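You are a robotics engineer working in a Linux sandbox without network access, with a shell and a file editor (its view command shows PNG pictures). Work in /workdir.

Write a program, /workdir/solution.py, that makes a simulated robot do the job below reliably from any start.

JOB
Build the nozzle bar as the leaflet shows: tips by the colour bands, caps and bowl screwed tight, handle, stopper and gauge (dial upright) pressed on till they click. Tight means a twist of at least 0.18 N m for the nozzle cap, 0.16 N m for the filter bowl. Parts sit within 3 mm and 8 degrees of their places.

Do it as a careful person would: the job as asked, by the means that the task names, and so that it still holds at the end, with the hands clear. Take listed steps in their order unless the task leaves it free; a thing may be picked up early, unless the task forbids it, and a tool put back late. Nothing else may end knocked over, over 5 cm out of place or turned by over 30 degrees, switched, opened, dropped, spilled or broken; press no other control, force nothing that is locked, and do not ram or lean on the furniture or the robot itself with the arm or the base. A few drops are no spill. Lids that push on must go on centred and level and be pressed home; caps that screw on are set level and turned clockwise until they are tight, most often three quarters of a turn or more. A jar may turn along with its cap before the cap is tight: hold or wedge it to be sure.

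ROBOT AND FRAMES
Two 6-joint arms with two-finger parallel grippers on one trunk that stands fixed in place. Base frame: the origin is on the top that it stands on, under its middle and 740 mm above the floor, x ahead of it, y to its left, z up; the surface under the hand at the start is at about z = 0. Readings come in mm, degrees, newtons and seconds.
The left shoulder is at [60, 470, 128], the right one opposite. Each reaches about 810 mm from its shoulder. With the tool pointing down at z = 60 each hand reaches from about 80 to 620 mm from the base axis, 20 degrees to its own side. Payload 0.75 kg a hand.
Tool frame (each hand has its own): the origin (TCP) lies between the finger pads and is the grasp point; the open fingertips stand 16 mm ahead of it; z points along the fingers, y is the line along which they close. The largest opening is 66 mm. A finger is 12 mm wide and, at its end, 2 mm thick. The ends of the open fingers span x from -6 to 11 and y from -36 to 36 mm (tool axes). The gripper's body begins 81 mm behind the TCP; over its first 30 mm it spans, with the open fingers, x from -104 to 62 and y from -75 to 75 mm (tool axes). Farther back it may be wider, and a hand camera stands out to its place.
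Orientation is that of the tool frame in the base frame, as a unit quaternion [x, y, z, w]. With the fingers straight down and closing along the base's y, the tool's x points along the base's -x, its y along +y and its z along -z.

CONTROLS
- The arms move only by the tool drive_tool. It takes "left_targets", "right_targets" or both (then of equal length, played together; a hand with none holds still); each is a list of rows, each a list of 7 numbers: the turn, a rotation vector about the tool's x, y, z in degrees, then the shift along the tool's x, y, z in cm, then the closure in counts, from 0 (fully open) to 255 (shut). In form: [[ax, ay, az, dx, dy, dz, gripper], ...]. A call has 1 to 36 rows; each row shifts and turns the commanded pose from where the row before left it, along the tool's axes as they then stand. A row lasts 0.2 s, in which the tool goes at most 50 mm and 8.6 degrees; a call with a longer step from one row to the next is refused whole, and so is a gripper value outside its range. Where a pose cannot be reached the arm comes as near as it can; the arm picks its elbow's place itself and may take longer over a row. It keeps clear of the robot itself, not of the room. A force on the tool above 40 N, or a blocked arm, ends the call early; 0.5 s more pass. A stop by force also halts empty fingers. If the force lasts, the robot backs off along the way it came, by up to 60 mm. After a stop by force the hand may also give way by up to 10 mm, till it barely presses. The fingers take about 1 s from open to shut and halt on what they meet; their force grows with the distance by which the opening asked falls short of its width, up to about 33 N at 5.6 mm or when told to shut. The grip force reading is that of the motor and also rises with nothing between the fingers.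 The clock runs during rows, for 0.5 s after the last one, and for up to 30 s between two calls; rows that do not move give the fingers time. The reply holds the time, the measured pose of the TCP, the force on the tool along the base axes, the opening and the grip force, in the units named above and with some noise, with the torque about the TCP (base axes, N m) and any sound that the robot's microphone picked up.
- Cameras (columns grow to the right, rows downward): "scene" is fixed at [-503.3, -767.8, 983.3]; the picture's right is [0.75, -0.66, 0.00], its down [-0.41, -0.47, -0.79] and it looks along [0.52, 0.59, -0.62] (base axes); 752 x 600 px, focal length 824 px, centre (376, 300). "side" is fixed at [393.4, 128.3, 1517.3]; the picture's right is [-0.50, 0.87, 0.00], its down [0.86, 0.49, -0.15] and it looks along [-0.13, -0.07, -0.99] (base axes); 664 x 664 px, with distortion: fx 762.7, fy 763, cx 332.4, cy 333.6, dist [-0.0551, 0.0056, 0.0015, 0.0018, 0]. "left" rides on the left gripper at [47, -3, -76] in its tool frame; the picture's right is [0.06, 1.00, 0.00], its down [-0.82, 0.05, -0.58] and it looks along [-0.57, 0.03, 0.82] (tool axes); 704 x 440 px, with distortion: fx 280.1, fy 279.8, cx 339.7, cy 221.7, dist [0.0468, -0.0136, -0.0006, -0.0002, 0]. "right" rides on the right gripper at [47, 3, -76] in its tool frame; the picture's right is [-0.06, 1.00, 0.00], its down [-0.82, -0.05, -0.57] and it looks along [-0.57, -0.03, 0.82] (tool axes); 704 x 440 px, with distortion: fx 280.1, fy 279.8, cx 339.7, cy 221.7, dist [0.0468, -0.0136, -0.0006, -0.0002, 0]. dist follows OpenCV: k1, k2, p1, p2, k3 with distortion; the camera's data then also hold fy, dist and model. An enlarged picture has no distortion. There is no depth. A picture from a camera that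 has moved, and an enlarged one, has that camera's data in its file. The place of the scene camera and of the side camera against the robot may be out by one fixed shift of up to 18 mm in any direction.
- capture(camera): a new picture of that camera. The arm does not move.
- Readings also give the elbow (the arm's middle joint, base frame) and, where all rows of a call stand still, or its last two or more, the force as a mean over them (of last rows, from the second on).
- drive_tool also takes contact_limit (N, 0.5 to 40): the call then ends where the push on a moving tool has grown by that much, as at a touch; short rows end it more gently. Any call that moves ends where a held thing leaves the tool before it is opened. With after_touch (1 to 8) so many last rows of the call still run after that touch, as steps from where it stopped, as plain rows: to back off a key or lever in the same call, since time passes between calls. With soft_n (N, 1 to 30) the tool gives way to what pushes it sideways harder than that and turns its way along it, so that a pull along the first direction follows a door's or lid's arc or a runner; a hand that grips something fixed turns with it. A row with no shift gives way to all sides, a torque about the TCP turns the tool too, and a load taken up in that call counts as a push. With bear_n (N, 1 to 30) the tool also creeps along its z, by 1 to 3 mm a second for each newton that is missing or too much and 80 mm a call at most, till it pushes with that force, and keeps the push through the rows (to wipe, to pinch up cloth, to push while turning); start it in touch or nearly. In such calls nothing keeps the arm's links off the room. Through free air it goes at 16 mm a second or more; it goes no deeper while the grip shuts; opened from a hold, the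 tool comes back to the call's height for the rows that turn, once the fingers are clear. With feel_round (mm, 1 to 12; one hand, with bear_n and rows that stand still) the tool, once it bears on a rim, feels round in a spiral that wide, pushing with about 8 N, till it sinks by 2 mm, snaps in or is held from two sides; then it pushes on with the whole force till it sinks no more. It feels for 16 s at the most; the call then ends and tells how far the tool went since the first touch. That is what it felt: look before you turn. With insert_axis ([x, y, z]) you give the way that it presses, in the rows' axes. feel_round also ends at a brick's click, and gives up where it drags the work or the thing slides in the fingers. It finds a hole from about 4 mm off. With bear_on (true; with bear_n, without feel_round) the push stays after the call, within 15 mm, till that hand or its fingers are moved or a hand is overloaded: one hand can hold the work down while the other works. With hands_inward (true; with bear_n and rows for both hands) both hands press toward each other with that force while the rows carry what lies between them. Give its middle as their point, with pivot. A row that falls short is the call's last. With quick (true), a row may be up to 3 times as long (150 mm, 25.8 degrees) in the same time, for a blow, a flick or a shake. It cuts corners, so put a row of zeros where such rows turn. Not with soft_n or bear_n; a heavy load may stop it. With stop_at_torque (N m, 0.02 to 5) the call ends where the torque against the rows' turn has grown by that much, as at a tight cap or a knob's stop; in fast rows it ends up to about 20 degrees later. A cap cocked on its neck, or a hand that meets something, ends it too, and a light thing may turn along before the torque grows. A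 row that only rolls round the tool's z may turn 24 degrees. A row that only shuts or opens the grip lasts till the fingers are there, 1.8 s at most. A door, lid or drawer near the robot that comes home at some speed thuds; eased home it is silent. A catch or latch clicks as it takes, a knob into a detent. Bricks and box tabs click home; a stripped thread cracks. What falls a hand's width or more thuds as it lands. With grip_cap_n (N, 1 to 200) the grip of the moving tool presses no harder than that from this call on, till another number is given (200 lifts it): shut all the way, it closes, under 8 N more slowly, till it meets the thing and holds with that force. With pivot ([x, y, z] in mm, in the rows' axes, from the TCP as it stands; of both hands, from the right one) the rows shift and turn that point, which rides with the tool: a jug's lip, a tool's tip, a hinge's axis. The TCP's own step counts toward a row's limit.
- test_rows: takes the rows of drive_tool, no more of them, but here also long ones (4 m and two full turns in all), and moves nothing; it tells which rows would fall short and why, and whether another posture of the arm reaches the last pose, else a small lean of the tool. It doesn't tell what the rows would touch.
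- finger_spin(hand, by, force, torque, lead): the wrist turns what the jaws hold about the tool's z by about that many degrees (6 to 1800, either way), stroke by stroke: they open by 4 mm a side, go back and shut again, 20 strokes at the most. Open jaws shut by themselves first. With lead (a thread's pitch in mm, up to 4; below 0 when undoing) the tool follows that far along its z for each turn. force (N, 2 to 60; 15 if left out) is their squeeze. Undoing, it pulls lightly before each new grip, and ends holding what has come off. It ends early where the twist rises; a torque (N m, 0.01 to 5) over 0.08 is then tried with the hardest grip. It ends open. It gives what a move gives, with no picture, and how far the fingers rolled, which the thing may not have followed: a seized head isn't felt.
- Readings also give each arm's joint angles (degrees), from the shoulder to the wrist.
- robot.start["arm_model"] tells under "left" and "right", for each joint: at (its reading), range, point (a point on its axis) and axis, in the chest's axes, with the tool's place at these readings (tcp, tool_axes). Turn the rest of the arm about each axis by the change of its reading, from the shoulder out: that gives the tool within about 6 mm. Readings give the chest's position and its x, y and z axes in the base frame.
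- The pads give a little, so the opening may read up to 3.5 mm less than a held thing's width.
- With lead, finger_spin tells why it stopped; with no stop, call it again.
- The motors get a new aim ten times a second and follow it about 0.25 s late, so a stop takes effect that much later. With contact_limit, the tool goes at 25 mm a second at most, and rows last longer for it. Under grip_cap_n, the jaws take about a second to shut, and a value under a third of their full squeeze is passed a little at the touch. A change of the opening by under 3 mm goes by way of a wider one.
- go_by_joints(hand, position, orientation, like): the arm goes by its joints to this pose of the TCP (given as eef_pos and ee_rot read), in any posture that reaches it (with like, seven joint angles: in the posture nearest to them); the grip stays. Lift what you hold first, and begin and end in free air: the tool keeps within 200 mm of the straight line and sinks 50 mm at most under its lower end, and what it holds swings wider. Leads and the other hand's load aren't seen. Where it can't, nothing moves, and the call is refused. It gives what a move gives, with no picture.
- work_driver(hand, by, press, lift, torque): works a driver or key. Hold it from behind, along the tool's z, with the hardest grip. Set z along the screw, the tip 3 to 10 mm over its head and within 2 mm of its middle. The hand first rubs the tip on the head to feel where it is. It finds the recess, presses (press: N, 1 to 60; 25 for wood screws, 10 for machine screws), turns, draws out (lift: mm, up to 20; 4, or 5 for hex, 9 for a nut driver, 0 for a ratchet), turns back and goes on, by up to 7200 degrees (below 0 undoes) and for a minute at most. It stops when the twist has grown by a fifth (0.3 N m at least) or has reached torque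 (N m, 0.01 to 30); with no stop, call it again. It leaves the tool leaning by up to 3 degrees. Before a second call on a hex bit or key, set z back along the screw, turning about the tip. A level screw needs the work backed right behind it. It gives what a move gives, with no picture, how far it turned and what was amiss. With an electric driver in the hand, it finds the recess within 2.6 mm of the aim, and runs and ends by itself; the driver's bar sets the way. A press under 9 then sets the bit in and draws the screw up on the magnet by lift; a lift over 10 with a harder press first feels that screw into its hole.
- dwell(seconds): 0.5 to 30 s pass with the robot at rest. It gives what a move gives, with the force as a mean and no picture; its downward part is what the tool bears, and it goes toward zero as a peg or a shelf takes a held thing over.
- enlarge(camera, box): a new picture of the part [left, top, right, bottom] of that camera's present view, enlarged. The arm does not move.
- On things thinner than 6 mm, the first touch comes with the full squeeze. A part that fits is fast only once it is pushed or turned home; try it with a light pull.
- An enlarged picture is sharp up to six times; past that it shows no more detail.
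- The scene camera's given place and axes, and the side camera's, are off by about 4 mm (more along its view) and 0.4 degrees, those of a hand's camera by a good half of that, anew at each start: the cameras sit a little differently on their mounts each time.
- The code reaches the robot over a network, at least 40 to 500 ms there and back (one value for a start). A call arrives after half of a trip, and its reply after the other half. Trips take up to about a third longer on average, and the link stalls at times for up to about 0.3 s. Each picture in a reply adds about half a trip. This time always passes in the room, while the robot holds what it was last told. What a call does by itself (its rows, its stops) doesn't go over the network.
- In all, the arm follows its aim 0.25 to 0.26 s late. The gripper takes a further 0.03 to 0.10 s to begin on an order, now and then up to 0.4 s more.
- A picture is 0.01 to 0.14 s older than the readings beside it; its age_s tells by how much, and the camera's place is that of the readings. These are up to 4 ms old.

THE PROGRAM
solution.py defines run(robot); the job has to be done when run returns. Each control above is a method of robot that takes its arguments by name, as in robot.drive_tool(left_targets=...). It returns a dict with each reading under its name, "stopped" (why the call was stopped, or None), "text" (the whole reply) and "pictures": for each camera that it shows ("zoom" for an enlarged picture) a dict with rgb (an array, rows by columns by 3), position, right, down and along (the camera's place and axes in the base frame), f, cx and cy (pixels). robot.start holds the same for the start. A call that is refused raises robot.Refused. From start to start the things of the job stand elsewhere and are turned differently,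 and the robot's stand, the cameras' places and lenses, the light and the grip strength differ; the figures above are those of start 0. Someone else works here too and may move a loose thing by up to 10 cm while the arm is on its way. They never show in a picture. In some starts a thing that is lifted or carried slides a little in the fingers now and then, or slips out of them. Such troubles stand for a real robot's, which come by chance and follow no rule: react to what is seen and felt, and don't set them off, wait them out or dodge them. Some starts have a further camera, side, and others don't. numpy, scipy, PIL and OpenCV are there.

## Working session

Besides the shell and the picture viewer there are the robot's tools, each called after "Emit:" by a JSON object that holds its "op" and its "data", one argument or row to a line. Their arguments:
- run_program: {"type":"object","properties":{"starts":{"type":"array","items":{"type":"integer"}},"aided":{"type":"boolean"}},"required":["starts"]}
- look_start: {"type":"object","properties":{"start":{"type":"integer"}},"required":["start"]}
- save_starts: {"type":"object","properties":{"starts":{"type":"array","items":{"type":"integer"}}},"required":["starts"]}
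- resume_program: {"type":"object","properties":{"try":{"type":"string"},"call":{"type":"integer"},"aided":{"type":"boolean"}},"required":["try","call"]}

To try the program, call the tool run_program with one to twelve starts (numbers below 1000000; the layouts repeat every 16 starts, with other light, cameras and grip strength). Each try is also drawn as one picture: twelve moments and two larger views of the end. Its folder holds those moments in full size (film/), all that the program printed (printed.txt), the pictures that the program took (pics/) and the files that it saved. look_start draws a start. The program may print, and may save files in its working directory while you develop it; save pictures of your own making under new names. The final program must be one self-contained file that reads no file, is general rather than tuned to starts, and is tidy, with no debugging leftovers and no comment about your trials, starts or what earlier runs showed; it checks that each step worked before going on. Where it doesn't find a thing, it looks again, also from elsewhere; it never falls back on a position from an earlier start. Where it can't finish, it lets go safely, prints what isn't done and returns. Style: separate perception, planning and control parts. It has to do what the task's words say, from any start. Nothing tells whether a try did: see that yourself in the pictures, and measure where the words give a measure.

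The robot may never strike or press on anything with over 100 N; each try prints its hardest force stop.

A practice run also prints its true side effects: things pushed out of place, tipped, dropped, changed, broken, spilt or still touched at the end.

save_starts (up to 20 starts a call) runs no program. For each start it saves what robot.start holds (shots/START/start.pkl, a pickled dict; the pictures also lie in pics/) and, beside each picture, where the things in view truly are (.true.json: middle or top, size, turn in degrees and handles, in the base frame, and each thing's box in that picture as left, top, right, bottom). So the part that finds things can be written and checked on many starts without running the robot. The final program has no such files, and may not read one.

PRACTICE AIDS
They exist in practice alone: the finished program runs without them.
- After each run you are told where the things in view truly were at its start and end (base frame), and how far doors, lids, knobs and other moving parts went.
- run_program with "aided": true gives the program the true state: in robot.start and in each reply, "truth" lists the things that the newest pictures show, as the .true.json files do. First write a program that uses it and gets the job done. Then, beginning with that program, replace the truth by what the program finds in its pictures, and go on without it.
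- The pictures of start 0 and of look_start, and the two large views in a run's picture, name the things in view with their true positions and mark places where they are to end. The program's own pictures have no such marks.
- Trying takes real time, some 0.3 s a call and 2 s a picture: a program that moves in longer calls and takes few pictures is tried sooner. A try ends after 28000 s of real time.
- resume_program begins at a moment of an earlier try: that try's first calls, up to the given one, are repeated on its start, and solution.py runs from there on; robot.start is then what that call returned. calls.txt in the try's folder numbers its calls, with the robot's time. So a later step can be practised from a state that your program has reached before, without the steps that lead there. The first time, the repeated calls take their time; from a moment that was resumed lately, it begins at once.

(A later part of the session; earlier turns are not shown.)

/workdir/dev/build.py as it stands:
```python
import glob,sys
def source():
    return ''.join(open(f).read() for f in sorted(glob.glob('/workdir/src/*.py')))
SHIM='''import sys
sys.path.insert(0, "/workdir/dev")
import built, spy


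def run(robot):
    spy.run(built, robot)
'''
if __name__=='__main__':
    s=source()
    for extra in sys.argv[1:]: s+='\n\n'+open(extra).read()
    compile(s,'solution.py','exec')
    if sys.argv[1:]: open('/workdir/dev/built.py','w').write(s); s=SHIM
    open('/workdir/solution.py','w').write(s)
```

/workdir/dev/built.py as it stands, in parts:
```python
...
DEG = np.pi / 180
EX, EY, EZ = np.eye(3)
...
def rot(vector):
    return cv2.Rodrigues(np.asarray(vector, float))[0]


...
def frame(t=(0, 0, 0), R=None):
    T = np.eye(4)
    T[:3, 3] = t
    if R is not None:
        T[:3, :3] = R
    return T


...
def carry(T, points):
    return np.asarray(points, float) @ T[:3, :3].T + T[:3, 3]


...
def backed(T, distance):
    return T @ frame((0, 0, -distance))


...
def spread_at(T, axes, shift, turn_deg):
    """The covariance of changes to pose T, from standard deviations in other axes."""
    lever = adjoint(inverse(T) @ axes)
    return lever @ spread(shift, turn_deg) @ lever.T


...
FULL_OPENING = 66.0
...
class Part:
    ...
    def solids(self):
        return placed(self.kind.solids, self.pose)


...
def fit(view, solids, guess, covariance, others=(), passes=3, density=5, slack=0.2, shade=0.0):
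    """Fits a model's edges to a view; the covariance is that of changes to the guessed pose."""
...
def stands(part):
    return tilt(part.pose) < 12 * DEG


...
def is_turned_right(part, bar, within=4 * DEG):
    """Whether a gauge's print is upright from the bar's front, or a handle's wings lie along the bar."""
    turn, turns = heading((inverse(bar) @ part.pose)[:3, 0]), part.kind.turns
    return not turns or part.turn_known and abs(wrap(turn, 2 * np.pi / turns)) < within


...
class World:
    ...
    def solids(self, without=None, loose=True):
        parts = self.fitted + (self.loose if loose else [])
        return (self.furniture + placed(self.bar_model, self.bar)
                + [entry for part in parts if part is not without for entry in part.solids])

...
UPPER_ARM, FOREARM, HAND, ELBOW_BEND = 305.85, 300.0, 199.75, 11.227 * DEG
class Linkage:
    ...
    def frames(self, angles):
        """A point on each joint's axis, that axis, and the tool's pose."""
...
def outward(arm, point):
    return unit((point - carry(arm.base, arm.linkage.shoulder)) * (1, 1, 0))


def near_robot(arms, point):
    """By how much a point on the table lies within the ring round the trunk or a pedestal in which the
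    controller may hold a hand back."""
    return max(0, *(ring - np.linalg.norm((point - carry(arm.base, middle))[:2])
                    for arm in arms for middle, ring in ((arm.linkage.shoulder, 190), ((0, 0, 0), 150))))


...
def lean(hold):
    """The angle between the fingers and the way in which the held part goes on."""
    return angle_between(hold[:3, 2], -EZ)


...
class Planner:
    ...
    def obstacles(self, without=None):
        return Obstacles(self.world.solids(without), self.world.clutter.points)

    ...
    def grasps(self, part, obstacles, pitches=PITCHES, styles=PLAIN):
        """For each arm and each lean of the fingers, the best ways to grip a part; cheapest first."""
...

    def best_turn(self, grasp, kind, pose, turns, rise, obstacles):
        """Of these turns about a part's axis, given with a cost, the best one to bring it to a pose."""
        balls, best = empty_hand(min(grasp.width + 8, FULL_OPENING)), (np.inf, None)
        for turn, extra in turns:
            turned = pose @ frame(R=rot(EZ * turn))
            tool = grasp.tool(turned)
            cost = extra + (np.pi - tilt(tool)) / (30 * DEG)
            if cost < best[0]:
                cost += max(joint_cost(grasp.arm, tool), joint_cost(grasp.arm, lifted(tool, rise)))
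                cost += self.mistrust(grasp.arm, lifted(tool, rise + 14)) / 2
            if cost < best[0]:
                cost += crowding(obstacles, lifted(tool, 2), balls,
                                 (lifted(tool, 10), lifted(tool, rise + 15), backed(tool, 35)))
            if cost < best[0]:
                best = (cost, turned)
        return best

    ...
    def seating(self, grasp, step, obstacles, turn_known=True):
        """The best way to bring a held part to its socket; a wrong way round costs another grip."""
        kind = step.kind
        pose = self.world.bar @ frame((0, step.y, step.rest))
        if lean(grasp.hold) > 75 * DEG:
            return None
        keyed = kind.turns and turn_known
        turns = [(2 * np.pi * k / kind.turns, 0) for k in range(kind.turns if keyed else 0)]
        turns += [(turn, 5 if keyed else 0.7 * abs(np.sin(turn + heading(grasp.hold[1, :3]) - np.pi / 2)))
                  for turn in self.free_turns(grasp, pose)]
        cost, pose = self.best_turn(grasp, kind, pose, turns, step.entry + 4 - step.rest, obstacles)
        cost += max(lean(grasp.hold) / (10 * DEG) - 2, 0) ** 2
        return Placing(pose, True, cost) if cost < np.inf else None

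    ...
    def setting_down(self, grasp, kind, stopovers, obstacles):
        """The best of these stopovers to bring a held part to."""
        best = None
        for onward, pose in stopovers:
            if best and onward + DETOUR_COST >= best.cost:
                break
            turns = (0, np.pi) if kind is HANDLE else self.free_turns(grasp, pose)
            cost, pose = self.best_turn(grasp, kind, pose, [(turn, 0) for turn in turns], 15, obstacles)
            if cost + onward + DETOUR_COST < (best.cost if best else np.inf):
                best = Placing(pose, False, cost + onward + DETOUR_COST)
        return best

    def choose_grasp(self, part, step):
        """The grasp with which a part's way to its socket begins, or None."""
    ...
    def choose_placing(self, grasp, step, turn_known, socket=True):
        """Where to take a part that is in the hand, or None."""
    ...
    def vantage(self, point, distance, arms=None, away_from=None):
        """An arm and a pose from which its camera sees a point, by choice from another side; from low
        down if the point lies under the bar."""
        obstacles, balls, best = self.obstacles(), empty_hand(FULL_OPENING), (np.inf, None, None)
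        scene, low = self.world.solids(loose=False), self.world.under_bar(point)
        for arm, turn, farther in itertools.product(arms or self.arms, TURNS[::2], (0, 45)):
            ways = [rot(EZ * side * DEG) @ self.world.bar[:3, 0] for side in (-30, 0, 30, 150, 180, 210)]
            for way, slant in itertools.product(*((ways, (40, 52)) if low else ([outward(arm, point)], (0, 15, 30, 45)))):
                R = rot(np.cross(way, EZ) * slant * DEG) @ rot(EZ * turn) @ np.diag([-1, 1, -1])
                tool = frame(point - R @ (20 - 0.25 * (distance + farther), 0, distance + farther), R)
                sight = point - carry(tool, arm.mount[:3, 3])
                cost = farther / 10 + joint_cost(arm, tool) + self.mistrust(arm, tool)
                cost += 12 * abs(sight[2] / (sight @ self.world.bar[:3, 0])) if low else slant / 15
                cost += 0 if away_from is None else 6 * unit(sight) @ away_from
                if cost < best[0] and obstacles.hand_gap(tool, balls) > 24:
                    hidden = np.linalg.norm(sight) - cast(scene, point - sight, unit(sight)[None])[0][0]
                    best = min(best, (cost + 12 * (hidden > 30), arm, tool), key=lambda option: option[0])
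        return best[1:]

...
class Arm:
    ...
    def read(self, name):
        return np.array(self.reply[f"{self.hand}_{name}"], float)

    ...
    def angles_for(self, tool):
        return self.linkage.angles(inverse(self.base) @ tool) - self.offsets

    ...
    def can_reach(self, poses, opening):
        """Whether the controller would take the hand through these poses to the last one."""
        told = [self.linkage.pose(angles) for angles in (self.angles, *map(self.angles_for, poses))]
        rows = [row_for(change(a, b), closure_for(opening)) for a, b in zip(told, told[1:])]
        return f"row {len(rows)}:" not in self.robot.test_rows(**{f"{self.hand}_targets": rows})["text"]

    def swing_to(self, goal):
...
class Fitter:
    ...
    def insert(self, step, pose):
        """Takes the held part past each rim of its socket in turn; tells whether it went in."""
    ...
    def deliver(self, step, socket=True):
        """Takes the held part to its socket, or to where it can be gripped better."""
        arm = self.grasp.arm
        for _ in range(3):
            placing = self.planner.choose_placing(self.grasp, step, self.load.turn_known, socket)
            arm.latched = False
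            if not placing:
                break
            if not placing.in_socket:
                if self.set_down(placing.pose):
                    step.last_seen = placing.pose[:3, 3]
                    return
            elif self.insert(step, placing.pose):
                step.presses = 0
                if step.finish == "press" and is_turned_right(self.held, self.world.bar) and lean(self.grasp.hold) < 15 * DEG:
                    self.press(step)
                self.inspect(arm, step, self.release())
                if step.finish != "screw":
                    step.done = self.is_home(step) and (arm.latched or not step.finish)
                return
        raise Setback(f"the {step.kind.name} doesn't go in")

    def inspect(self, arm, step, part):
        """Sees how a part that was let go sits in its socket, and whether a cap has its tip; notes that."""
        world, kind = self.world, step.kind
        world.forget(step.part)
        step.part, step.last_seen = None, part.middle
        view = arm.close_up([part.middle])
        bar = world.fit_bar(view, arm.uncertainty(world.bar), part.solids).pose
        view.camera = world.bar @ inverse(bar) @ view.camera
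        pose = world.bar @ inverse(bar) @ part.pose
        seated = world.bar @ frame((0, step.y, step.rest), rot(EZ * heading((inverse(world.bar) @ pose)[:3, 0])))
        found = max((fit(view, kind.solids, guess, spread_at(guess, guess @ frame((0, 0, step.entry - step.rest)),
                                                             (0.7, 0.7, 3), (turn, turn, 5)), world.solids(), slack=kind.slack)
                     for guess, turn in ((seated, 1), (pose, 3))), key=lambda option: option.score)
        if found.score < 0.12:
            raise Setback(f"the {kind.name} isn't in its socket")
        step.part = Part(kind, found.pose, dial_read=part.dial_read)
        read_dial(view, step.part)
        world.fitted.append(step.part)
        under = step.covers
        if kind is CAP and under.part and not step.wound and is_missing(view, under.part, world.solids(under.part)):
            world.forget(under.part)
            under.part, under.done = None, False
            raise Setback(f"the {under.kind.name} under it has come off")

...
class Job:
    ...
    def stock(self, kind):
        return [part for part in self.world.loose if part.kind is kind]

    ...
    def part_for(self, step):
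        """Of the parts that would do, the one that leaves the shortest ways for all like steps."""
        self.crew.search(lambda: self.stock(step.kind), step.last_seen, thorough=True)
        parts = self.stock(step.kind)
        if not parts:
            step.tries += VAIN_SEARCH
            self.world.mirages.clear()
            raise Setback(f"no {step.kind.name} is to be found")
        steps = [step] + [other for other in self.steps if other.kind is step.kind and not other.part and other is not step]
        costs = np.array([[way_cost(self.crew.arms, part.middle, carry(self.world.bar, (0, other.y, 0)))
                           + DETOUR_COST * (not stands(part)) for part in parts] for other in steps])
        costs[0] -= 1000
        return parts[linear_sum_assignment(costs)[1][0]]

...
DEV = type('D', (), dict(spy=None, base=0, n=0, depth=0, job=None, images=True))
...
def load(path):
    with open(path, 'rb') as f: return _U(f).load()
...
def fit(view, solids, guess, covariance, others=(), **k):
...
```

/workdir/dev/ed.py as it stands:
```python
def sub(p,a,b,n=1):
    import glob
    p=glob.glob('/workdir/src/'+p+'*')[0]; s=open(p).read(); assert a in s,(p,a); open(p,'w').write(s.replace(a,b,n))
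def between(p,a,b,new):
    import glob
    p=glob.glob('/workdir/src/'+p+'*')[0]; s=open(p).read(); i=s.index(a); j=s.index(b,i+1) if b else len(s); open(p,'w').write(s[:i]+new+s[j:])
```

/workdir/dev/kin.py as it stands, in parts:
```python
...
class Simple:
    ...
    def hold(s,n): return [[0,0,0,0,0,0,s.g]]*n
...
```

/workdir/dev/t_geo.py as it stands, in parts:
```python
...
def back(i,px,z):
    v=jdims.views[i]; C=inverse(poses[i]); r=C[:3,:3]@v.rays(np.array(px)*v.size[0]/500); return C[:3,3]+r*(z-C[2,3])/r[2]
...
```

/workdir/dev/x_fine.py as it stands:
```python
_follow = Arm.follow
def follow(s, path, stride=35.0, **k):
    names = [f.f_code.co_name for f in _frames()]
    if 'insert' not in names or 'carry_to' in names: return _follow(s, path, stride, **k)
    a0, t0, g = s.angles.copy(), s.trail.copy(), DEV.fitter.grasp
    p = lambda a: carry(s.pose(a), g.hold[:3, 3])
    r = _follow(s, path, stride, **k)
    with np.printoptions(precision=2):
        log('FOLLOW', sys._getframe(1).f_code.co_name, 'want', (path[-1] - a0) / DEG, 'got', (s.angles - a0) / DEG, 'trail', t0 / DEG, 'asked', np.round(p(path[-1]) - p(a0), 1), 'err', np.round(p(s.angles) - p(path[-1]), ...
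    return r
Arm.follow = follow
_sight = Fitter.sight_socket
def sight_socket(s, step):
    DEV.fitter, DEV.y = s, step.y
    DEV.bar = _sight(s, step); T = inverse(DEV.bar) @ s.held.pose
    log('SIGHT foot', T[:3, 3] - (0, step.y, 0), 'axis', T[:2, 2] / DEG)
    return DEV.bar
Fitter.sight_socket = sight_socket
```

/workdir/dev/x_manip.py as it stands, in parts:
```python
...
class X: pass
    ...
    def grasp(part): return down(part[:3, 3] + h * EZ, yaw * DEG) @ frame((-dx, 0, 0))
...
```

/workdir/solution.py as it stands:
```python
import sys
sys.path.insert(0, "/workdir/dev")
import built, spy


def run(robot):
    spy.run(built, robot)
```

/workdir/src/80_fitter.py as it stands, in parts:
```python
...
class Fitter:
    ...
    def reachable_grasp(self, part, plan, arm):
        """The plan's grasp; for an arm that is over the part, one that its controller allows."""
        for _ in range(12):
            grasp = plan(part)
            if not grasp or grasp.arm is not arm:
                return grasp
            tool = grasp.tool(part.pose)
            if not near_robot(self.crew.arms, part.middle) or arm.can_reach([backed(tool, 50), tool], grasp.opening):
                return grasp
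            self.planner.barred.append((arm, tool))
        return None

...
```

View /workdir/runs/038_start162/film.png

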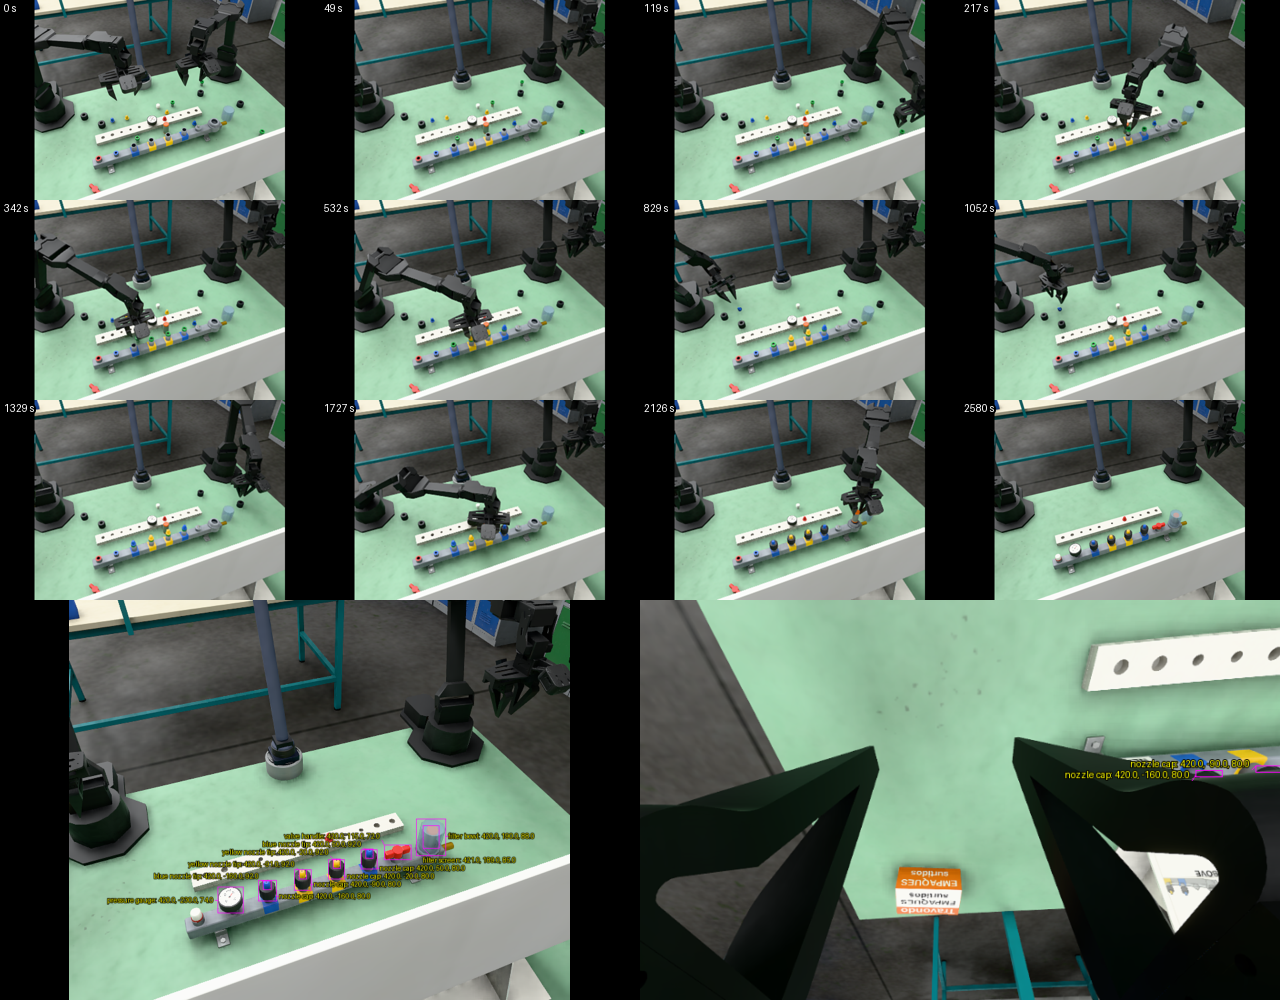

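```bash
cd /workdir/dev; grep -n "def load" -A12 x_log.py | head -30; cat > t_162.py <<'EOF'
import sys; sys.path.insert(0,'/workdir/dev')
import built as B, numpy as np, time
np.set_printoptions(precision=1,suppress=True)
B.DEV.spy=None
job=B.load('/workdir/runs/038_start162/ck0353.pkl')
step=[s for s in job.steps if s.name=='blue tip 4'][0]
part=job.stock(step.kind)[0]
pl=job.crew.planner
obs=pl.obstacles(part)
t=time.time(); g=pl.choose_grasp(part,step); print(time.time()-t)
for g in [g]+pl.grasps(part,obs)[:12]:
    tool=g.tool(part.pose); arm=g.arm
    ang=arm.angles_for(tool); j,_,T=arm.linkage.frames(ang)
    print(arm.hand, 'lean %.0f'%(B.lean(g.hold)/B.DEG),'c%.1f'%g.cost, ang/B.DEG, 'wrist', j[3], 'd %.0f h %.0f'%(np.linalg.norm(j[3]-arm.linkage.shoulder),np.linalg.norm((j[3]-arm.linkage.shoulder)[:2])), 'body', np.linalg.norm(B.carry(T,[(x,y,-97) for x,y in ((0,-60),(0,60),(-88,0),(55,0))])-arm.linkage.shoulder,axis=1))
EOF
python3 t_162.py
```

```text
36:def load(path):
37-    with open(path, 'rb') as f: return _U(f).load()
38-def _tag(): return '%04d' % (DEV.base + DEV.spy.calls)
39-def _brief(x):
40-    if isinstance(x, Part): return '%s@%s' % (x.kind.name, show(x.pose))
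41-    if isinstance(x, Step): return x.name
42-    if isinstance(x, Arm): return x.hand
43-    if isinstance(x, Grasp): return 'G(%s lean%.0f w%.0f o%.0f c%.1f)' % (x.arm.hand, lean(x.hold) / DEG, x.width, x.opening, x.cost)
44-    if isinstance(x, Shove): return 'S(%s o%.0f %s %s c%.1f)' % (x.arm.hand + ' pinch' * x.pinches, x.opening, show(x.start), x.stroke, x.cost)
45-    if isinstance(x, Placing): return 'P(%s %s c%.1f)' % (x.in_socket, show(x.pose), x.cost)
46-    if isinstance(x, np.ndarray) and x.shape == (4, 4): return show(x)
47-    if isinstance(x, (tuple, list)) and len(x) < 5: return '(' + ', '.join(map(_brief, x)) + ')'
48-    if isinstance(x, (float, np.floating)): return '%.2f' % x
choose_grasp G(right lean52 w13 o28 c13.2) (18.2s)
18.38711452484131
right lean 52 c13.2 [123.8   2.1 159.5 -68.8  58.3 158.4] wrist [ -32.  -332.8  140.9] d 166 h 165 body [127.2 235.3 197.7 189. ]
right lean 95 c8.7 [  83.   -12.8  149.7  -11.5   40.6 -113.4] wrist [  83.9 -274.9  214.6] d 215 h 197 body [254.1 158.3 169.1 238.6]
right lean 98 c8.8 [  80.4  -11.9  148.4   -7.    42.1 -119.5] wrist [  93.8 -269.9  216.2] d 221 h 203 body [256.9 162.6 169.7 243.2]
right lean 100 c11.8 [  76.7  -10.6  146.2   -4.1   43.8 -125.5] wrist [ 109.  -262.3  219.5] d 232 h 213 body [263.9 173.1 172.8 253.5]
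right lean 102 c11.9 [  75.3   -9.8  145.2   -1.7   45.1 -128.7] wrist [ 115.5 -259.   220. ] d 237 h 218 body [266.  176.2 173.9 256.5]
right lean 104 c12.0 [  73.8   -8.9  144.3    0.5   46.5 -131.7] wrist [ 122.1 -255.7  220.2] d 241 h 223 body [268.1 179.3 175.1 259.6]
right lean 106 c12.3 [  72.5   -8.   143.3    2.5   48.  -134.4] wrist [ 128.6 -252.4  220.2] d 246 h 228 body [270.3 182.5 176.4 262.6]
right lean 108 c12.6 [  71.2   -7.1  142.3    4.3   49.5 -137. ] wrist [ 135.2 -249.1  220. ] d 251 h 233 body [272.5 185.6 178.  265.6]
right lean 110 c12.8 [  70.    -6.1  141.3    5.9   51.  -139.3] wrist [ 141.8 -245.8  219.4] d 256 h 239 body [274.8 188.9 179.7 268.6]
right lean 113 c13.2 [  68.2   -4.5  139.8    8.1   53.4 -142.4] wrist [ 151.6 -240.9  218.2] d 263 h 247 body [278.2 193.7 182.6 273. ]
right lean 52 c13.2 [123.8   2.1 159.5 -68.8  58.3 158.4] wrist [ -32.  -332.8  140.9] d 166 h 165 body [127.2 235.3 197.7 189. ]
right lean 101 c13.3 [  83.7   -1.5  137.7  -12.3   57.2 -110.4] wrist [  88.6 -212.2  213.1] d 273 h 259 body [289.6 191.3 204.3 271.7]
right lean 103 c13.3 [  82.3   -1.   136.9  -10.3   58.1 -112.8] wrist [  95.3 -209.3  213.6] d 277 h 263 body [291.4 194.  205.7 274.1]
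```

```bash
cd /workdir/dev; python3 - <<'EOF'
from ed import *
sub('80','''            tool = grasp.tool(part.pose)
            if not near_robot(self.crew.arms, part.middle) or arm.can_reach([backed(tool, 50), tool], grasp.opening):
                return grasp
''','''            tool = grasp.tool(part.pose)
            cramped = any(near_robot(self.crew.arms, point) for point in (part.middle, backed(tool, HAND + 50)[:3, 3]))
            if not cramped or arm.can_reach([backed(tool, 50), tool], grasp.opening):
                return grasp
''')
sub('65','''    """By how much a point on the table lies within the ring round the trunk or a pedestal in which the
    controller may hold a hand back."""''','''    """By how much a point lies within the ring round the trunk or a pedestal in which the controller may
    hold a hand back."""''')
EOF
grep -n "def backed" -A4 ../src/10*; echo "DEV.stop = lambda job, step: step.name.startswith('nozzle cap')" > x_stop1.py; ls ../runs/038_start162/ck03*; echo /workdir/runs/038_start162/ck0333.pkl > resume.txt; python3 build.py x_log.py x_fine.py x_stop1.py
```

```text
74:def backed(T, distance):
75-    return T @ frame((0, 0, -distance))
76-
77-
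78-def tilt(T):
../runs/038_start162/ck0309.pkl
../runs/038_start162/ck0333.pkl
../runs/038_start162/ck0353.pkl
../runs/038_start162/ck0375.pkl
../runs/038_start162/ck0399.pkl
```

Emit:
{"op": "resume_program", "data": {
  "try": "038_start162",
  "call": 333
}}

```text
start 162: the program ran to its end; ended at 1115 s after 140 calls; force stops 0; side effects: none; picture: runs/039_start162/film.png
truly, at the start (base frame, mm): strainer middle [127.0, 296.0, 16.0], turned -30.0 degrees; strainer middle [513.0, 374.0, 16.0], turned 2.0 degrees; strainer middle [214.0, 88.0, 16.0], turned 142.0 degrees; strainer middle [357.0, -131.0, 16.0], turned -150.0 degrees; blue nozzle tip middle [357.0, 135.0, 13.0], turned 48.0 degrees; blue nozzle tip middle [208.0, -208.0, 13.0], turned -91.0 degrees; yellow nozzle tip middle [251.0, 44.0, 13.0], turned -132.0 degrees; yellow nozzle tip middle [217.0, -142.0, 13.0], turned -96.0 degrees; filter screen middle [350.0, -1.0, 29.0], turned -43.0 degrees; nozzle cap middle [189.0, 255.0, 12.0], turned -101.0 degrees; nozzle cap middle [328.0, 399.0, 12.0], turned 133.0 degrees; nozzle cap middle [217.0, -258.0, 12.0], turned 2.0 degrees; nozzle cap middle [140.0, -325.0, 12.0], turned -43.0 degrees; filter bowl middle [374.0, 294.0, 30.0], turned 72.0 degrees; valve handle middle [504.0, -331.0, 8.0], turned -148.0 degrees; pressure gauge middle [295.0, -45.0, 26.0], turned -90.0 degrees
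truly, at the end (base frame, mm): strainer middle [419.0, -20.0, 70.0], turned -12.0 degrees; strainer middle [420.0, 49.0, 70.0], turned -5.0 degrees; strainer middle [420.0, -90.0, 70.0], turned 69.0 degrees; strainer middle [420.0, -161.0, 70.0], turned 178.0 degrees; blue nozzle tip middle [420.0, 49.0, 93.0], turned 73.0 degrees; blue nozzle tip middle [420.0, -160.0, 93.0], turned 57.0 degrees; yellow nozzle tip middle [419.0, -20.0, 93.0], turned -119.0 degrees; yellow nozzle tip middle [420.0, -91.0, 93.0], turned -130.0 degrees; filter screen middle [350.0, -1.0, 29.0], turned -43.0 degrees; nozzle cap middle [189.0, 255.0, 12.0], turned -101.0 degrees; nozzle cap middle [328.0, 399.0, 12.0], turned 133.0 degrees; nozzle cap middle [217.0, -258.0, 12.0], turned 2.0 degrees; nozzle cap middle [140.0, -325.0, 12.0], turned -43.0 degrees; filter bowl middle [374.0, 294.0, 30.0], turned 72.0 degrees; valve handle middle [504.0, -331.0, 8.0], turned -148.0 degrees; pressure gauge middle [295.0, -45.0, 26.0], turned -90.0 degrees
18:30:09 real 678 cpu 252 {'drive_tool': '99 318s sim 495', 'capture': '15 18s sim 0', 'enlarge': '22 30s sim 0', 'test_rows': '4 58s sim 0'} blue tip 4: the fingers haven't got the blue tip as they should | blue tip 4: the fingers haven't got the blue tip as they should | blue tip 4: the fingers haven't got the blue tip as they should
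```

```bash
cd /workdir; grep -E "ADVANCE|close_in|reach_down |choose_grasp|test_rows|move right|grip F" runs/039_start162/log.txt | cut -c1-230 | head -60
```

```text
[333 619] ==== ADVANCE blue tip 4 try 4
[333 619]   choose_grasp G(right lean59 w13 o28 c14.7) (16.9s)
[333 619]   move right [  70.6 -255.9   51.1] t135.0 y26.4 None
[337 643]   choose_grasp G(right lean60 w13 o28 c14.7) (15.9s)
[5 643] SAID test_rows: right hand would fall short: row 2 (row 2: the arm would meet the robot's body; short by 46.0 mm and 0.0 degrees; no clear posture reaches the last pose from he
[338 643]   choose_grasp G(right lean53 w13 o28 c13.3) (16.7s)
[6 643] SAID test_rows: right hand would fall short: row 1, 2 (row 1: the arm would meet the robot's body; short by 6.0 mm and 160.0 degrees; no clear posture reaches the last pose fro
[339 643]   move right [  70.  -254.5   48.9] t128.0 y-153.6 None
[342 688]  close_in blue tip@[ 129.6 -224.9   11.2] t104.9 y14.4 G(right lean53 w13 o28 c13.3)
[344 692]   BEHIND ['glide', 'close_in'] [ 18.   11.2 -24.7] F [-0.8 -0.2  1.3] 
[346 694]    BEHIND ['settle', 'close_in'] [ 21.6  12.5 -26.1] F [-0.6  0.1  1. ] 
[347 695]    BEHIND ['settle', 'close_in'] [ 21.4  12.7 -26. ] F [-0.2 -0.1  0.7] 
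[348 696]    BEHIND ['settle', 'close_in'] [ 21.3  12.7 -26. ] F [-0.2 -0.6  1.5] 
[349 697]    BEHIND ['settle', 'close_in'] [ 21.3  12.8 -26. ] F [0.3 0.3 1.4] 
[350 698]    BEHIND ['settle', 'close_in'] [ 21.3  12.6 -25.9] F [-0.3  0.5  0.7] 
[351 699]    BEHIND ['settle', 'close_in'] [ 21.2  12.7 -25.9] F [-0.2 -0.9  1.8] 
[352 700]    BEHIND ['reach_down', 'close_in'] [ 35.3  20.  -37.8] F [-1.5 -0.1  1.9] 
[353 702]    BEHIND ['reach_down', 'close_in'] [ 35.2  20.1 -37.7] F [-0.8  0.1  0.4] 
[353 702]   reach_down False miss [ 35.4  20.2 -37.6] F [-0.8  0.1  0.4] 
[355 706]   move right [ 108.8 -217.4  169.5] t180.0 y120.0 None
[358 713] ==== ADVANCE blue tip 4 try 5
[358 713]   choose_grasp G(right lean52 w13 o28 c18.4) (18.4s)
[358 713]   move right [ 119.4 -234.7   82.8] t180.0 y120.0 None
[362 736]   choose_grasp G(right lean53 w13 o28 c18.3) (19.2s)
[30 736] SAID test_rows: right hand would fall short: row 1, 2 (row 1: the arm would meet the robot's body; short by 8.0 mm and 15.0 degrees; no clear posture reaches the last pose from
[363 736]   move right [  70.1 -257.1   48.9] t128.0 y-153.7 None
[365 764]  close_in blue tip@[ 129.8 -227.7   11.6] t105.0 y22.5 G(right lean53 w13 o28 c18.3)
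[367 767]   BEHIND ['glide', 'close_in'] [ 16.3   7.4 -24.8] F [-0.7  0.8  1. ] 
[369 769]    BEHIND ['settle', 'close_in'] [ 19.7  11.4 -26.6] F [ 0.  -0.3  1.6] 
[370 770]    BEHIND ['settle', 'close_in'] [ 19.4  11.6 -26.5] F [-1.4  0.6  1.3] 
[371 771]    BEHIND ['settle', 'close_in'] [ 19.4  11.6 -26.5] F [-0.4  0.3  1.3] 
[372 772]    BEHIND ['settle', 'close_in'] [ 19.3  11.7 -26.4] F [-0.1  0.7  2. ] 
[373 773]    BEHIND ['settle', 'close_in'] [ 19.1  11.7 -26.4] F [-0.8 -0.3  0.7] 
[374 774]    BEHIND ['settle', 'close_in'] [ 19.   11.8 -26.2] F [-1.5  0.2  0.3] 
[375 776]    BEHIND ['reach_down', 'close_in'] [ 33.3  18.8 -38.2] F [-0.3 -0.3 -0.1] 
[376 777]    BEHIND ['reach_down', 'close_in'] [ 33.2  19.  -38.2] F [ 0.3 -1.2  1. ] 
[376 777]   reach_down False miss [ 33.3  18.9 -38.1] F [ 0.3 -1.2  1. ] 
[378 781]   move right [ 110.  -218.5  169.5] t180.0 y120.0 None
[381 788] ==== ADVANCE blue tip 4 try 6
[381 788]   choose_grasp G(right lean52 w13 o28 c24.4) (19.8s)
[381 788]   move right [ 119.7 -234.6   82.9] t180.0 y120.0 None
[385 812]   choose_grasp G(right lean53 w13 o28 c24.3) (20.4s)
[53 812] SAID test_rows: right hand would fall short: row 1, 2 (row 1: the arm would meet the robot's body; short by 6.0 mm and 12.0 degrees; no clear posture reaches the last pose from
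[386 812]   move right [  70.2 -256.6   48.9] t128.0 y-153.8 None
[388 841]  close_in blue tip@[ 129.9 -227.2   11.7] t105.0 y22.6 G(right lean53 w13 o28 c24.3)
[390 844]   BEHIND ['glide', 'close_in'] [ 17.3   8.8 -25. ] F [ 0.5 -0.7  0.6] 
[392 846]    BEHIND ['settle', 'close_in'] [ 20.9  11.9 -27. ] F [-0.7 -0.2  0.1] 
[393 847]    BEHIND ['settle', 'close_in'] [ 20.7  12.1 -26.9] F [-0.6  0.5  1.6] 
[394 848]    BEHIND ['settle', 'close_in'] [ 20.7  12.2 -26.8] F [ 0.2 -0.3  0.7] 
[395 850]    BEHIND ['settle', 'close_in'] [ 20.7  12.2 -26.8] F [ 0.3 -0.5  0.4] 
[396 851]    BEHIND ['settle', 'close_in'] [ 20.6  12.3 -26.7] F [-0.5  0.   0.9] 
[397 852]    BEHIND ['settle', 'close_in'] [ 20.6  12.3 -26.8] F [-0.7 -1.   0.6] 
[398 853]    BEHIND ['reach_down', 'close_in'] [ 34.9  19.3 -38.8] F [ 0.3 -0.3  0.6] 
[399 855]    BEHIND ['reach_down', 'close_in'] [ 34.9  19.3 -38.8] F [ 0.1 -0.9  1.1] 
[399 855]   reach_down False miss [ 34.9  19.3 -38.7] F [ 0.1 -0.9  1.1] 
[401 858]   move right [ 110.3 -218.4  169.5] t180.0 y120.0 None
[404 865] ==== ADVANCE blue tip 4 try 7
[404 865]   choose_grasp G(right lean52 w13 o28 c30.3) (20.4s)
[404 865]   move right [ 119.6 -234.8   82.9] t180.0 y120.0 None
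[408 891]   choose_grasp G(right lean96 w13 o28 c9.5) (19.7s)
```

```bash
cd /workdir; grep -h "SAID test_rows" runs/0[23]*/log.txt | sed 's/^\[[0-9 ]*\] //' | sed -E 's/[0-9]+\.[0-9]/N/g; s/(left|right) hand/H/' | sort | uniq -c | sort -rn | cut -c1-330; sed -n 10p dev/spy.py | cut -c200-500
```

```text
    167 SAID test_rows: every row is in reach
     11 SAID test_rows: H would fall short: row 2 (row 2: the arm would meet the robot's body; short by N mm and N degrees; no clear posture reaches the last pose from her
     10 SAID test_rows: H would fall short: row 2 (row 2: the arm would meet the robot's body; short by N mm and N degrees; no clear posture reaches the last pose from he
      3 SAID test_rows: H would fall short: row 2 (row 2: the arm would meet the robot's body; short by N mm and N degrees; no clear posture reaches the last pose from here
      2 SAID test_rows: H would fall short: row 2 (row 2: the arm would meet the robot's body; short by N mm and N degrees; another posture of the arm reaches the last pose
      2 SAID test_rows: H would fall short: row 1, 2 (row 1: the arm would meet the robot's body; short by N mm and N degrees; no clear posture reaches the last pose from
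      2 SAID test_rows: H would fall short: row 1, 2 (row 1: the arm would meet the robot's body; short by N mm and N degrees; no clear posture reaches the last pose fro
      1 SAID test_rows: H would fall short: row 1, 2 (row 1: joint 6 at its end (1 is at the shoulder); short by N mm and N degrees; no clear posture reaches the last pose
      1 SAID test_rows: H would fall short: row 1, 2 (row 1: joint 6 at its end (1 is at the shoulder); short by N mm and N degrees; no clear posture reaches the last pos
s: %s'%(s.calls+getattr(s,'base',0) if 'base' in s.__dict__ else s.calls,s.clock,name,l[:160]))
```

```bash
cd /workdir; grep -n -A14 "row 1, 2 (row 1: joint 6" runs/0[23]*/log.txt | grep -v " fit " | cut -c1-220
```

```text
runs/034_start125/log.txt:1550:[899 1517] SAID test_rows: left hand would fall short: row 1, 2 (row 1: joint 6 at its end (1 is at the shoulder); short by 4.0 mm and 53.0 degrees; no clear posture reaches the last pose
runs/034_start125/log.txt-1551-[899 1517]   move left [55.5 91.8 49.2] t128.0 y115.9 None
runs/034_start125/log.txt-1553-[902 1532]   => approach (stopper@[84.9 31.1 10.6] t88.5 y118.0, G(left lean37 w19 o34 c10.6))
runs/034_start125/log.txt-1554-[902 1532]  close_in stopper@[84.9 31.1 10.6] t88.5 y118.0 G(left lean37 w19 o34 c10.6)
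runs/034_start125/log.txt-1556-[906 1537]   settle miss [-1.1  0.5 -3.1] F [0.2 1.5 1.2] 
runs/034_start125/log.txt-1557-[907 1538] SAID drive_tool: left hand out of reach, approached as far as the arm can: row 3 (row 3: the arm would meet the robot's body; short by 5.0 mm and 0.0 degrees)
runs/034_start125/log.txt-1558-[907 1538]    BEHIND ['reach_down', 'close_in'] [ 6.4 -9.  -8.6] F [0.7 1.6 0.5] 
runs/034_start125/log.txt-1559-[908 1539] SAID drive_tool: left hand out of reach, approached as far as the arm can: row 1 (row 1: the arm would meet the robot's body; short by 7.0 mm and 0.0 degrees)
runs/034_start125/log.txt-1560-[908 1539]    BEHIND ['reach_down', 'close_in'] [ 6.  -8.5 -8.5] F [0.6 1.7 0.7] 
runs/034_start125/log.txt-1561-[908 1539]   reach_down False miss [ 6.1 -8.5 -8.5] F [0.6 1.7 0.7] 
runs/034_start125/log.txt-1562-stopper: the fingers haven't got the stopper as they should
runs/034_start125/log.txt-1563-[908 1539] recover stopper
runs/034_start125/log.txt-1564-[910 1543]  look_at (79.37, 47.68, 19.50) 150
--
runs/035_start214/log.txt:2175:[1200 1960] SAID test_rows: left hand would fall short: row 1, 2 (row 1: joint 6 at its end (1 is at the shoulder); short by 35.0 mm and 57.0 degrees; no clear posture reaches the last pos
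runs/035_start214/log.txt-2176-[1200 1960]   move left [133.   10.2  60.6] t128.0 y-38.5 None
runs/035_start214/log.txt-2177-[1202 1975]    BEHIND ['move', 'move'] [ 0.7 -2.9  8. ] F [-1.5  5.3  0.9] 
runs/035_start214/log.txt-2179-[1203 1975]   => approach (filter bowl@[64.  65.1 25.7] t89.4 y-114.4, G(left lean37 w49 o64 c13.0))
runs/035_start214/log.txt-2180-[1203 1975]  close_in filter bowl@[64.  65.1 25.7] t89.4 y-114.4 G(left lean37 w49 o64 c13.0)
runs/035_start214/log.txt-2182-[1206 1978]   settle miss [0.2 0.1 0.2] F [ 2.  -6.5 -0.3] 
runs/035_start214/log.txt-2183-[1207 1980] SAID drive_tool: left hand out of reach, approached as far as the arm can: row 3 (row 3: the arm would meet the robot's body; short by 7.0 mm and 0.0 degrees)
runs/035_start214/log.txt-2184-[1207 1980]    BEHIND ['reach_down', 'close_in'] [-6.9  5.4 -8.4] F [ 1.8 -7.  -0.2] 
runs/035_start214/log.txt-2185-[1208 1980] SAID drive_tool: left hand out of reach, approached as far as the arm can: row 1 (row 1: the arm would meet the robot's body; short by 6.0 mm and 0.0 degrees)
runs/035_start214/log.txt-2186-[1208 1980]    BEHIND ['reach_down', 'close_in'] [-6.8  5.3 -8.5] F [ 2.3 -6.1 -1.6] 
runs/035_start214/log.txt-2187-[1208 1980]   reach_down False miss [-6.8  5.3 -8.5] F [ 2.3 -6.1 -1.6] 
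runs/035_start214/log.txt-2188-filter bowl: the fingers haven't got the filter bowl as they should
runs/035_start214/log.txt-2189-[1208 1980] recover filter bowl
```

```bash
cd /workdir/dev; python3 - <<'EOF'
from ed import *
sub('70','''        return f"row {len(rows)}:" not in self.robot.test_rows(**{f"{self.hand}_targets": rows})["text"]
''','''        verdict = self.robot.test_rows(**{f"{self.hand}_targets": rows})["text"]
        return f"row {len(rows)}:" not in verdict and "no clear posture" not in verdict
''')
EOF
python3 build.py; awk 'length>120{print FILENAME": "FNR": "length": "$0}' ../src/*; python3 -m pyflakes ../solution.py 2>&1 | head -3; python3 - <<'EOF'
import ast,re,collections
s=open('/workdir/solution.py').read()
t=ast.parse(s)
words=collections.Counter(re.findall(r'[A-Za-z_]\w*',s))
for n in ast.walk(t):
    if isinstance(n,(ast.FunctionDef,ast.ClassDef)) and words[n.name]<2: print('unused def',n.name)
    if isinstance(n,ast.Name) and isinstance(n.ctx,ast.Store) and words[n.id]<2: print('unused name',n.id,n.lineno)
    if isinstance(n,ast.Attribute) and isinstance(n.ctx,ast.Store) and words[n.attr]<2: print('unused attr',n.attr)
    if isinstance(n,ast.alias) and words[(n.asname or n.name).split('.')[-1]]<2: print('unused import',n.name)
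for f in ast.walk(t):
    if isinstance(f,ast.FunctionDef):
        loads={n.id for n in ast.walk(f) if isinstance(n,ast.Name) and isinstance(n.ctx,ast.Load)}
        for n in ast.walk(f):
            if isinstance(n,ast.Name) and isinstance(n.ctx,ast.Store) and n.id not in loads and n.id!='_': print('unused local',f.name,n.id)
        for a in f.args.args:
            if a.arg not in loads and a.arg!='self': print('unused arg',f.name,a.arg)
print(len(s.split('\n')))
EOF
grep -n -i -E "open\(|debug|trial|start [0-9]|TODO|print\(" ../solution.py
```

```text
../src/55_parts.py: 148: 125:             matches.append((gain / guesses[0][0], (found.score - 0.25) * found.count + (5 if closely else 12) * stands(part),
../src/65_planner.py: 179: 122:     postures = [*itertools.product([0], (0, 15, 35), (-10, 0, 10)), *itertools.product([FULL_OPENING], (50, 55, 60), [0])]
../src/65_planner.py: 334: 122:                 key = (grasp.arm.hand, grasp.width, *np.round(grasp.hold[:3, 2 - 2 * bool(part.kind.turns):3], 2).ravel())
../src/65_planner.py: 443: 122:             for way, slant in itertools.product(*((ways, (40, 52)) if low else ([outward(arm, point)], (0, 15, 30, 45)))):
../src/80_fitter.py: 349: 126:                 if step.finish == "press" and is_turned_right(self.held, self.world.bar) and lean(self.grasp.hold) < 15 * DEG:
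../src/80_fitter.py: 368: 127:                                                              (0.7, 0.7, 3), (turn, turn, 5)), world.solids(), slack=kind.slack)
../src/90_job.py: 55: 124:         steps = [step] + [other for other in self.steps if other.kind is step.kind and not other.part and other is not step]
python3.13: No module named pyflakes
unused def run
unused def __post_init__
unused arg best_turn kind
2831
2814:                    print(f"{step.name}: {setback}")
2825:        print(f"Nothing is done: {setback}")
2830:    print("Not done: " + ", ".join(undone) if undone else "The nozzle bar is built.")
```

```bash
cd /workdir/dev; python3 - <<'EOF'
from ed import *
sub('55','''            matches.append((gain / guesses[0][0], (found.score - 0.25) * found.count + (5 if closely else 12) * stands(part),
                            found.count, part))
''','''            merit = (found.score - 0.25) * found.count + (5 if closely else 12) * stands(part)
            matches.append((gain / guesses[0][0], merit, found.count, part))
''')
sub('65','''    postures = [*itertools.product([0], (0, 15, 35), (-10, 0, 10)), *itertools.product([FULL_OPENING], (50, 55, 60), [0])]
''','''    postures = [*itertools.product([0], (0, 15, 35), (-10, 0, 10)),
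                *itertools.product([FULL_OPENING], (50, 55, 60), [0])]
''')
sub('65','''                key = (grasp.arm.hand, grasp.width, *np.round(grasp.hold[:3, 2 - 2 * bool(part.kind.turns):3], 2).ravel())
''','''                axes = grasp.hold[:3, :3] if part.kind.turns else grasp.hold[:3, 2]
                key = (grasp.arm.hand, grasp.width, *np.round(axes, 2).ravel())
''')
sub('65','''            ways = [rot(EZ * side * DEG) @ self.world.bar[:3, 0] for side in (-30, 0, 30, 150, 180, 210)]
            for way, slant in itertools.product(*((ways, (40, 52)) if low else ([outward(arm, point)], (0, 15, 30, 45)))):
''','''            across = [rot(EZ * side * DEG) @ self.world.bar[:3, 0] for side in (-30, 0, 30, 150, 180, 210)]
            ways, slants = (across, (40, 52)) if low else ([outward(arm, point)], (0, 15, 30, 45))
            for way, slant in itertools.product(ways, slants):
''')
sub('65','''    def best_turn(self, grasp, kind, pose, turns, rise, obstacles):''','''    def best_turn(self, grasp, pose, turns, rise, obstacles):''')
sub('65','''self.best_turn(grasp, kind, pose, turns, step.entry''','''self.best_turn(grasp, pose, turns, step.entry''')
sub('65','''self.best_turn(grasp, kind, pose, [(turn, 0)''','''self.best_turn(grasp, pose, [(turn, 0)''')
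sub('80','''                step.presses = 0
                if step.finish == "press" and is_turned_right(self.held, self.world.bar) and lean(self.grasp.hold) < 15 * DEG:
''','''                step.presses, square = 0, lean(self.grasp.hold) < 15 * DEG
                if step.finish == "press" and square and is_turned_right(self.held, self.world.bar):
''')
sub('80','''        found = max((fit(view, kind.solids, guess, spread_at(guess, guess @ frame((0, 0, step.entry - step.rest)),
                                                             (0.7, 0.7, 3), (turn, turn, 5)), world.solids(), slack=kind.slack)
                     for guess, turn in ((seated, 1), (pose, 3))), key=lambda option: option.score)
''','''        rim = frame((0, 0, step.entry - step.rest))
        found = max((fit(view, kind.solids, guess, spread_at(guess, guess @ rim, (0.7, 0.7, 3), (turn, turn, 5)),
                         world.solids(), slack=kind.slack)
                     for guess, turn in ((seated, 1), (pose, 3))), key=lambda option: option.score)
''')
sub('90','''        steps = [step] + [other for other in self.steps if other.kind is step.kind and not other.part and other is not step]
''','''        alike = [other for other in self.steps if other.kind is step.kind and not other.part and other is not step]
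''')
sub('90','''for part in parts] for other in steps])''','''for part in parts] for other in (step, *alike)])''')
EOF
grep -n "best_turn" ../src/* x_*.py | cut -c1-160; awk 'length>120{print FILENAME": "FNR": "length": "$0}' ../src/*; python3 build.py x_log.py x_fine.py; timeout 100 python3 - <<'EOF'
import sys; sys.path.insert(0,'/workdir/dev')
import built as B, numpy as np
B.DEV.spy=None
job=B.load('/workdir/runs/038_start162/ck1170.pkl')
step=job.steps[-1]; pl=job.crew.planner
job.crew.search=lambda *a,**k: None
part=job.part_for(step); g=pl.choose_grasp(part,step); print(pl.choose_placing(g,step,True).in_socket, pl.choose_placing(g,step,True,False).in_socket)
print(pl.vantage(part.middle,75)[0].hand, pl.vantage(B.carry(job.world.bar,(0,0,6)),110)[0].hand)
EOF
python3 build.py; cp -r ../src ../src_bak_040; head -c 400 ../solution.py
```

```text
../src/65_planner.py:294:    def best_turn(self, grasp, pose, turns, rise, obstacles):
../src/65_planner.py:326:        cost, pose = self.best_turn(grasp, pose, turns, step.entry + 4 - step.rest, obstacles)
../src/65_planner.py:388:            cost, pose = self.best_turn(grasp, pose, [(turn, 0) for turn in turns], 15, obstacles)
choose_grasp G(right lean0 w44 o59 c0.0) 
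choose_placing P(True [ 425. -210.   56.] t0.0 y0.0 c0.1) 
choose_placing P(False [170. -40.   0.] t0.0 y14.5 c7.1) (2.2s)
True False
right right
"""Builds the nozzle bar with two arms, guided by fixed cameras and hand cameras.

Parts of this file: geometry, models of the things, perception, planning, control, the job.
Lengths are in mm, angles in radians unless a name says otherwise; poses are 4 x 4 matrices.
"""
import contextlib
import copy
import functools
import itertools
import re
from dataclasses import dataclass, replace

import cv2
```

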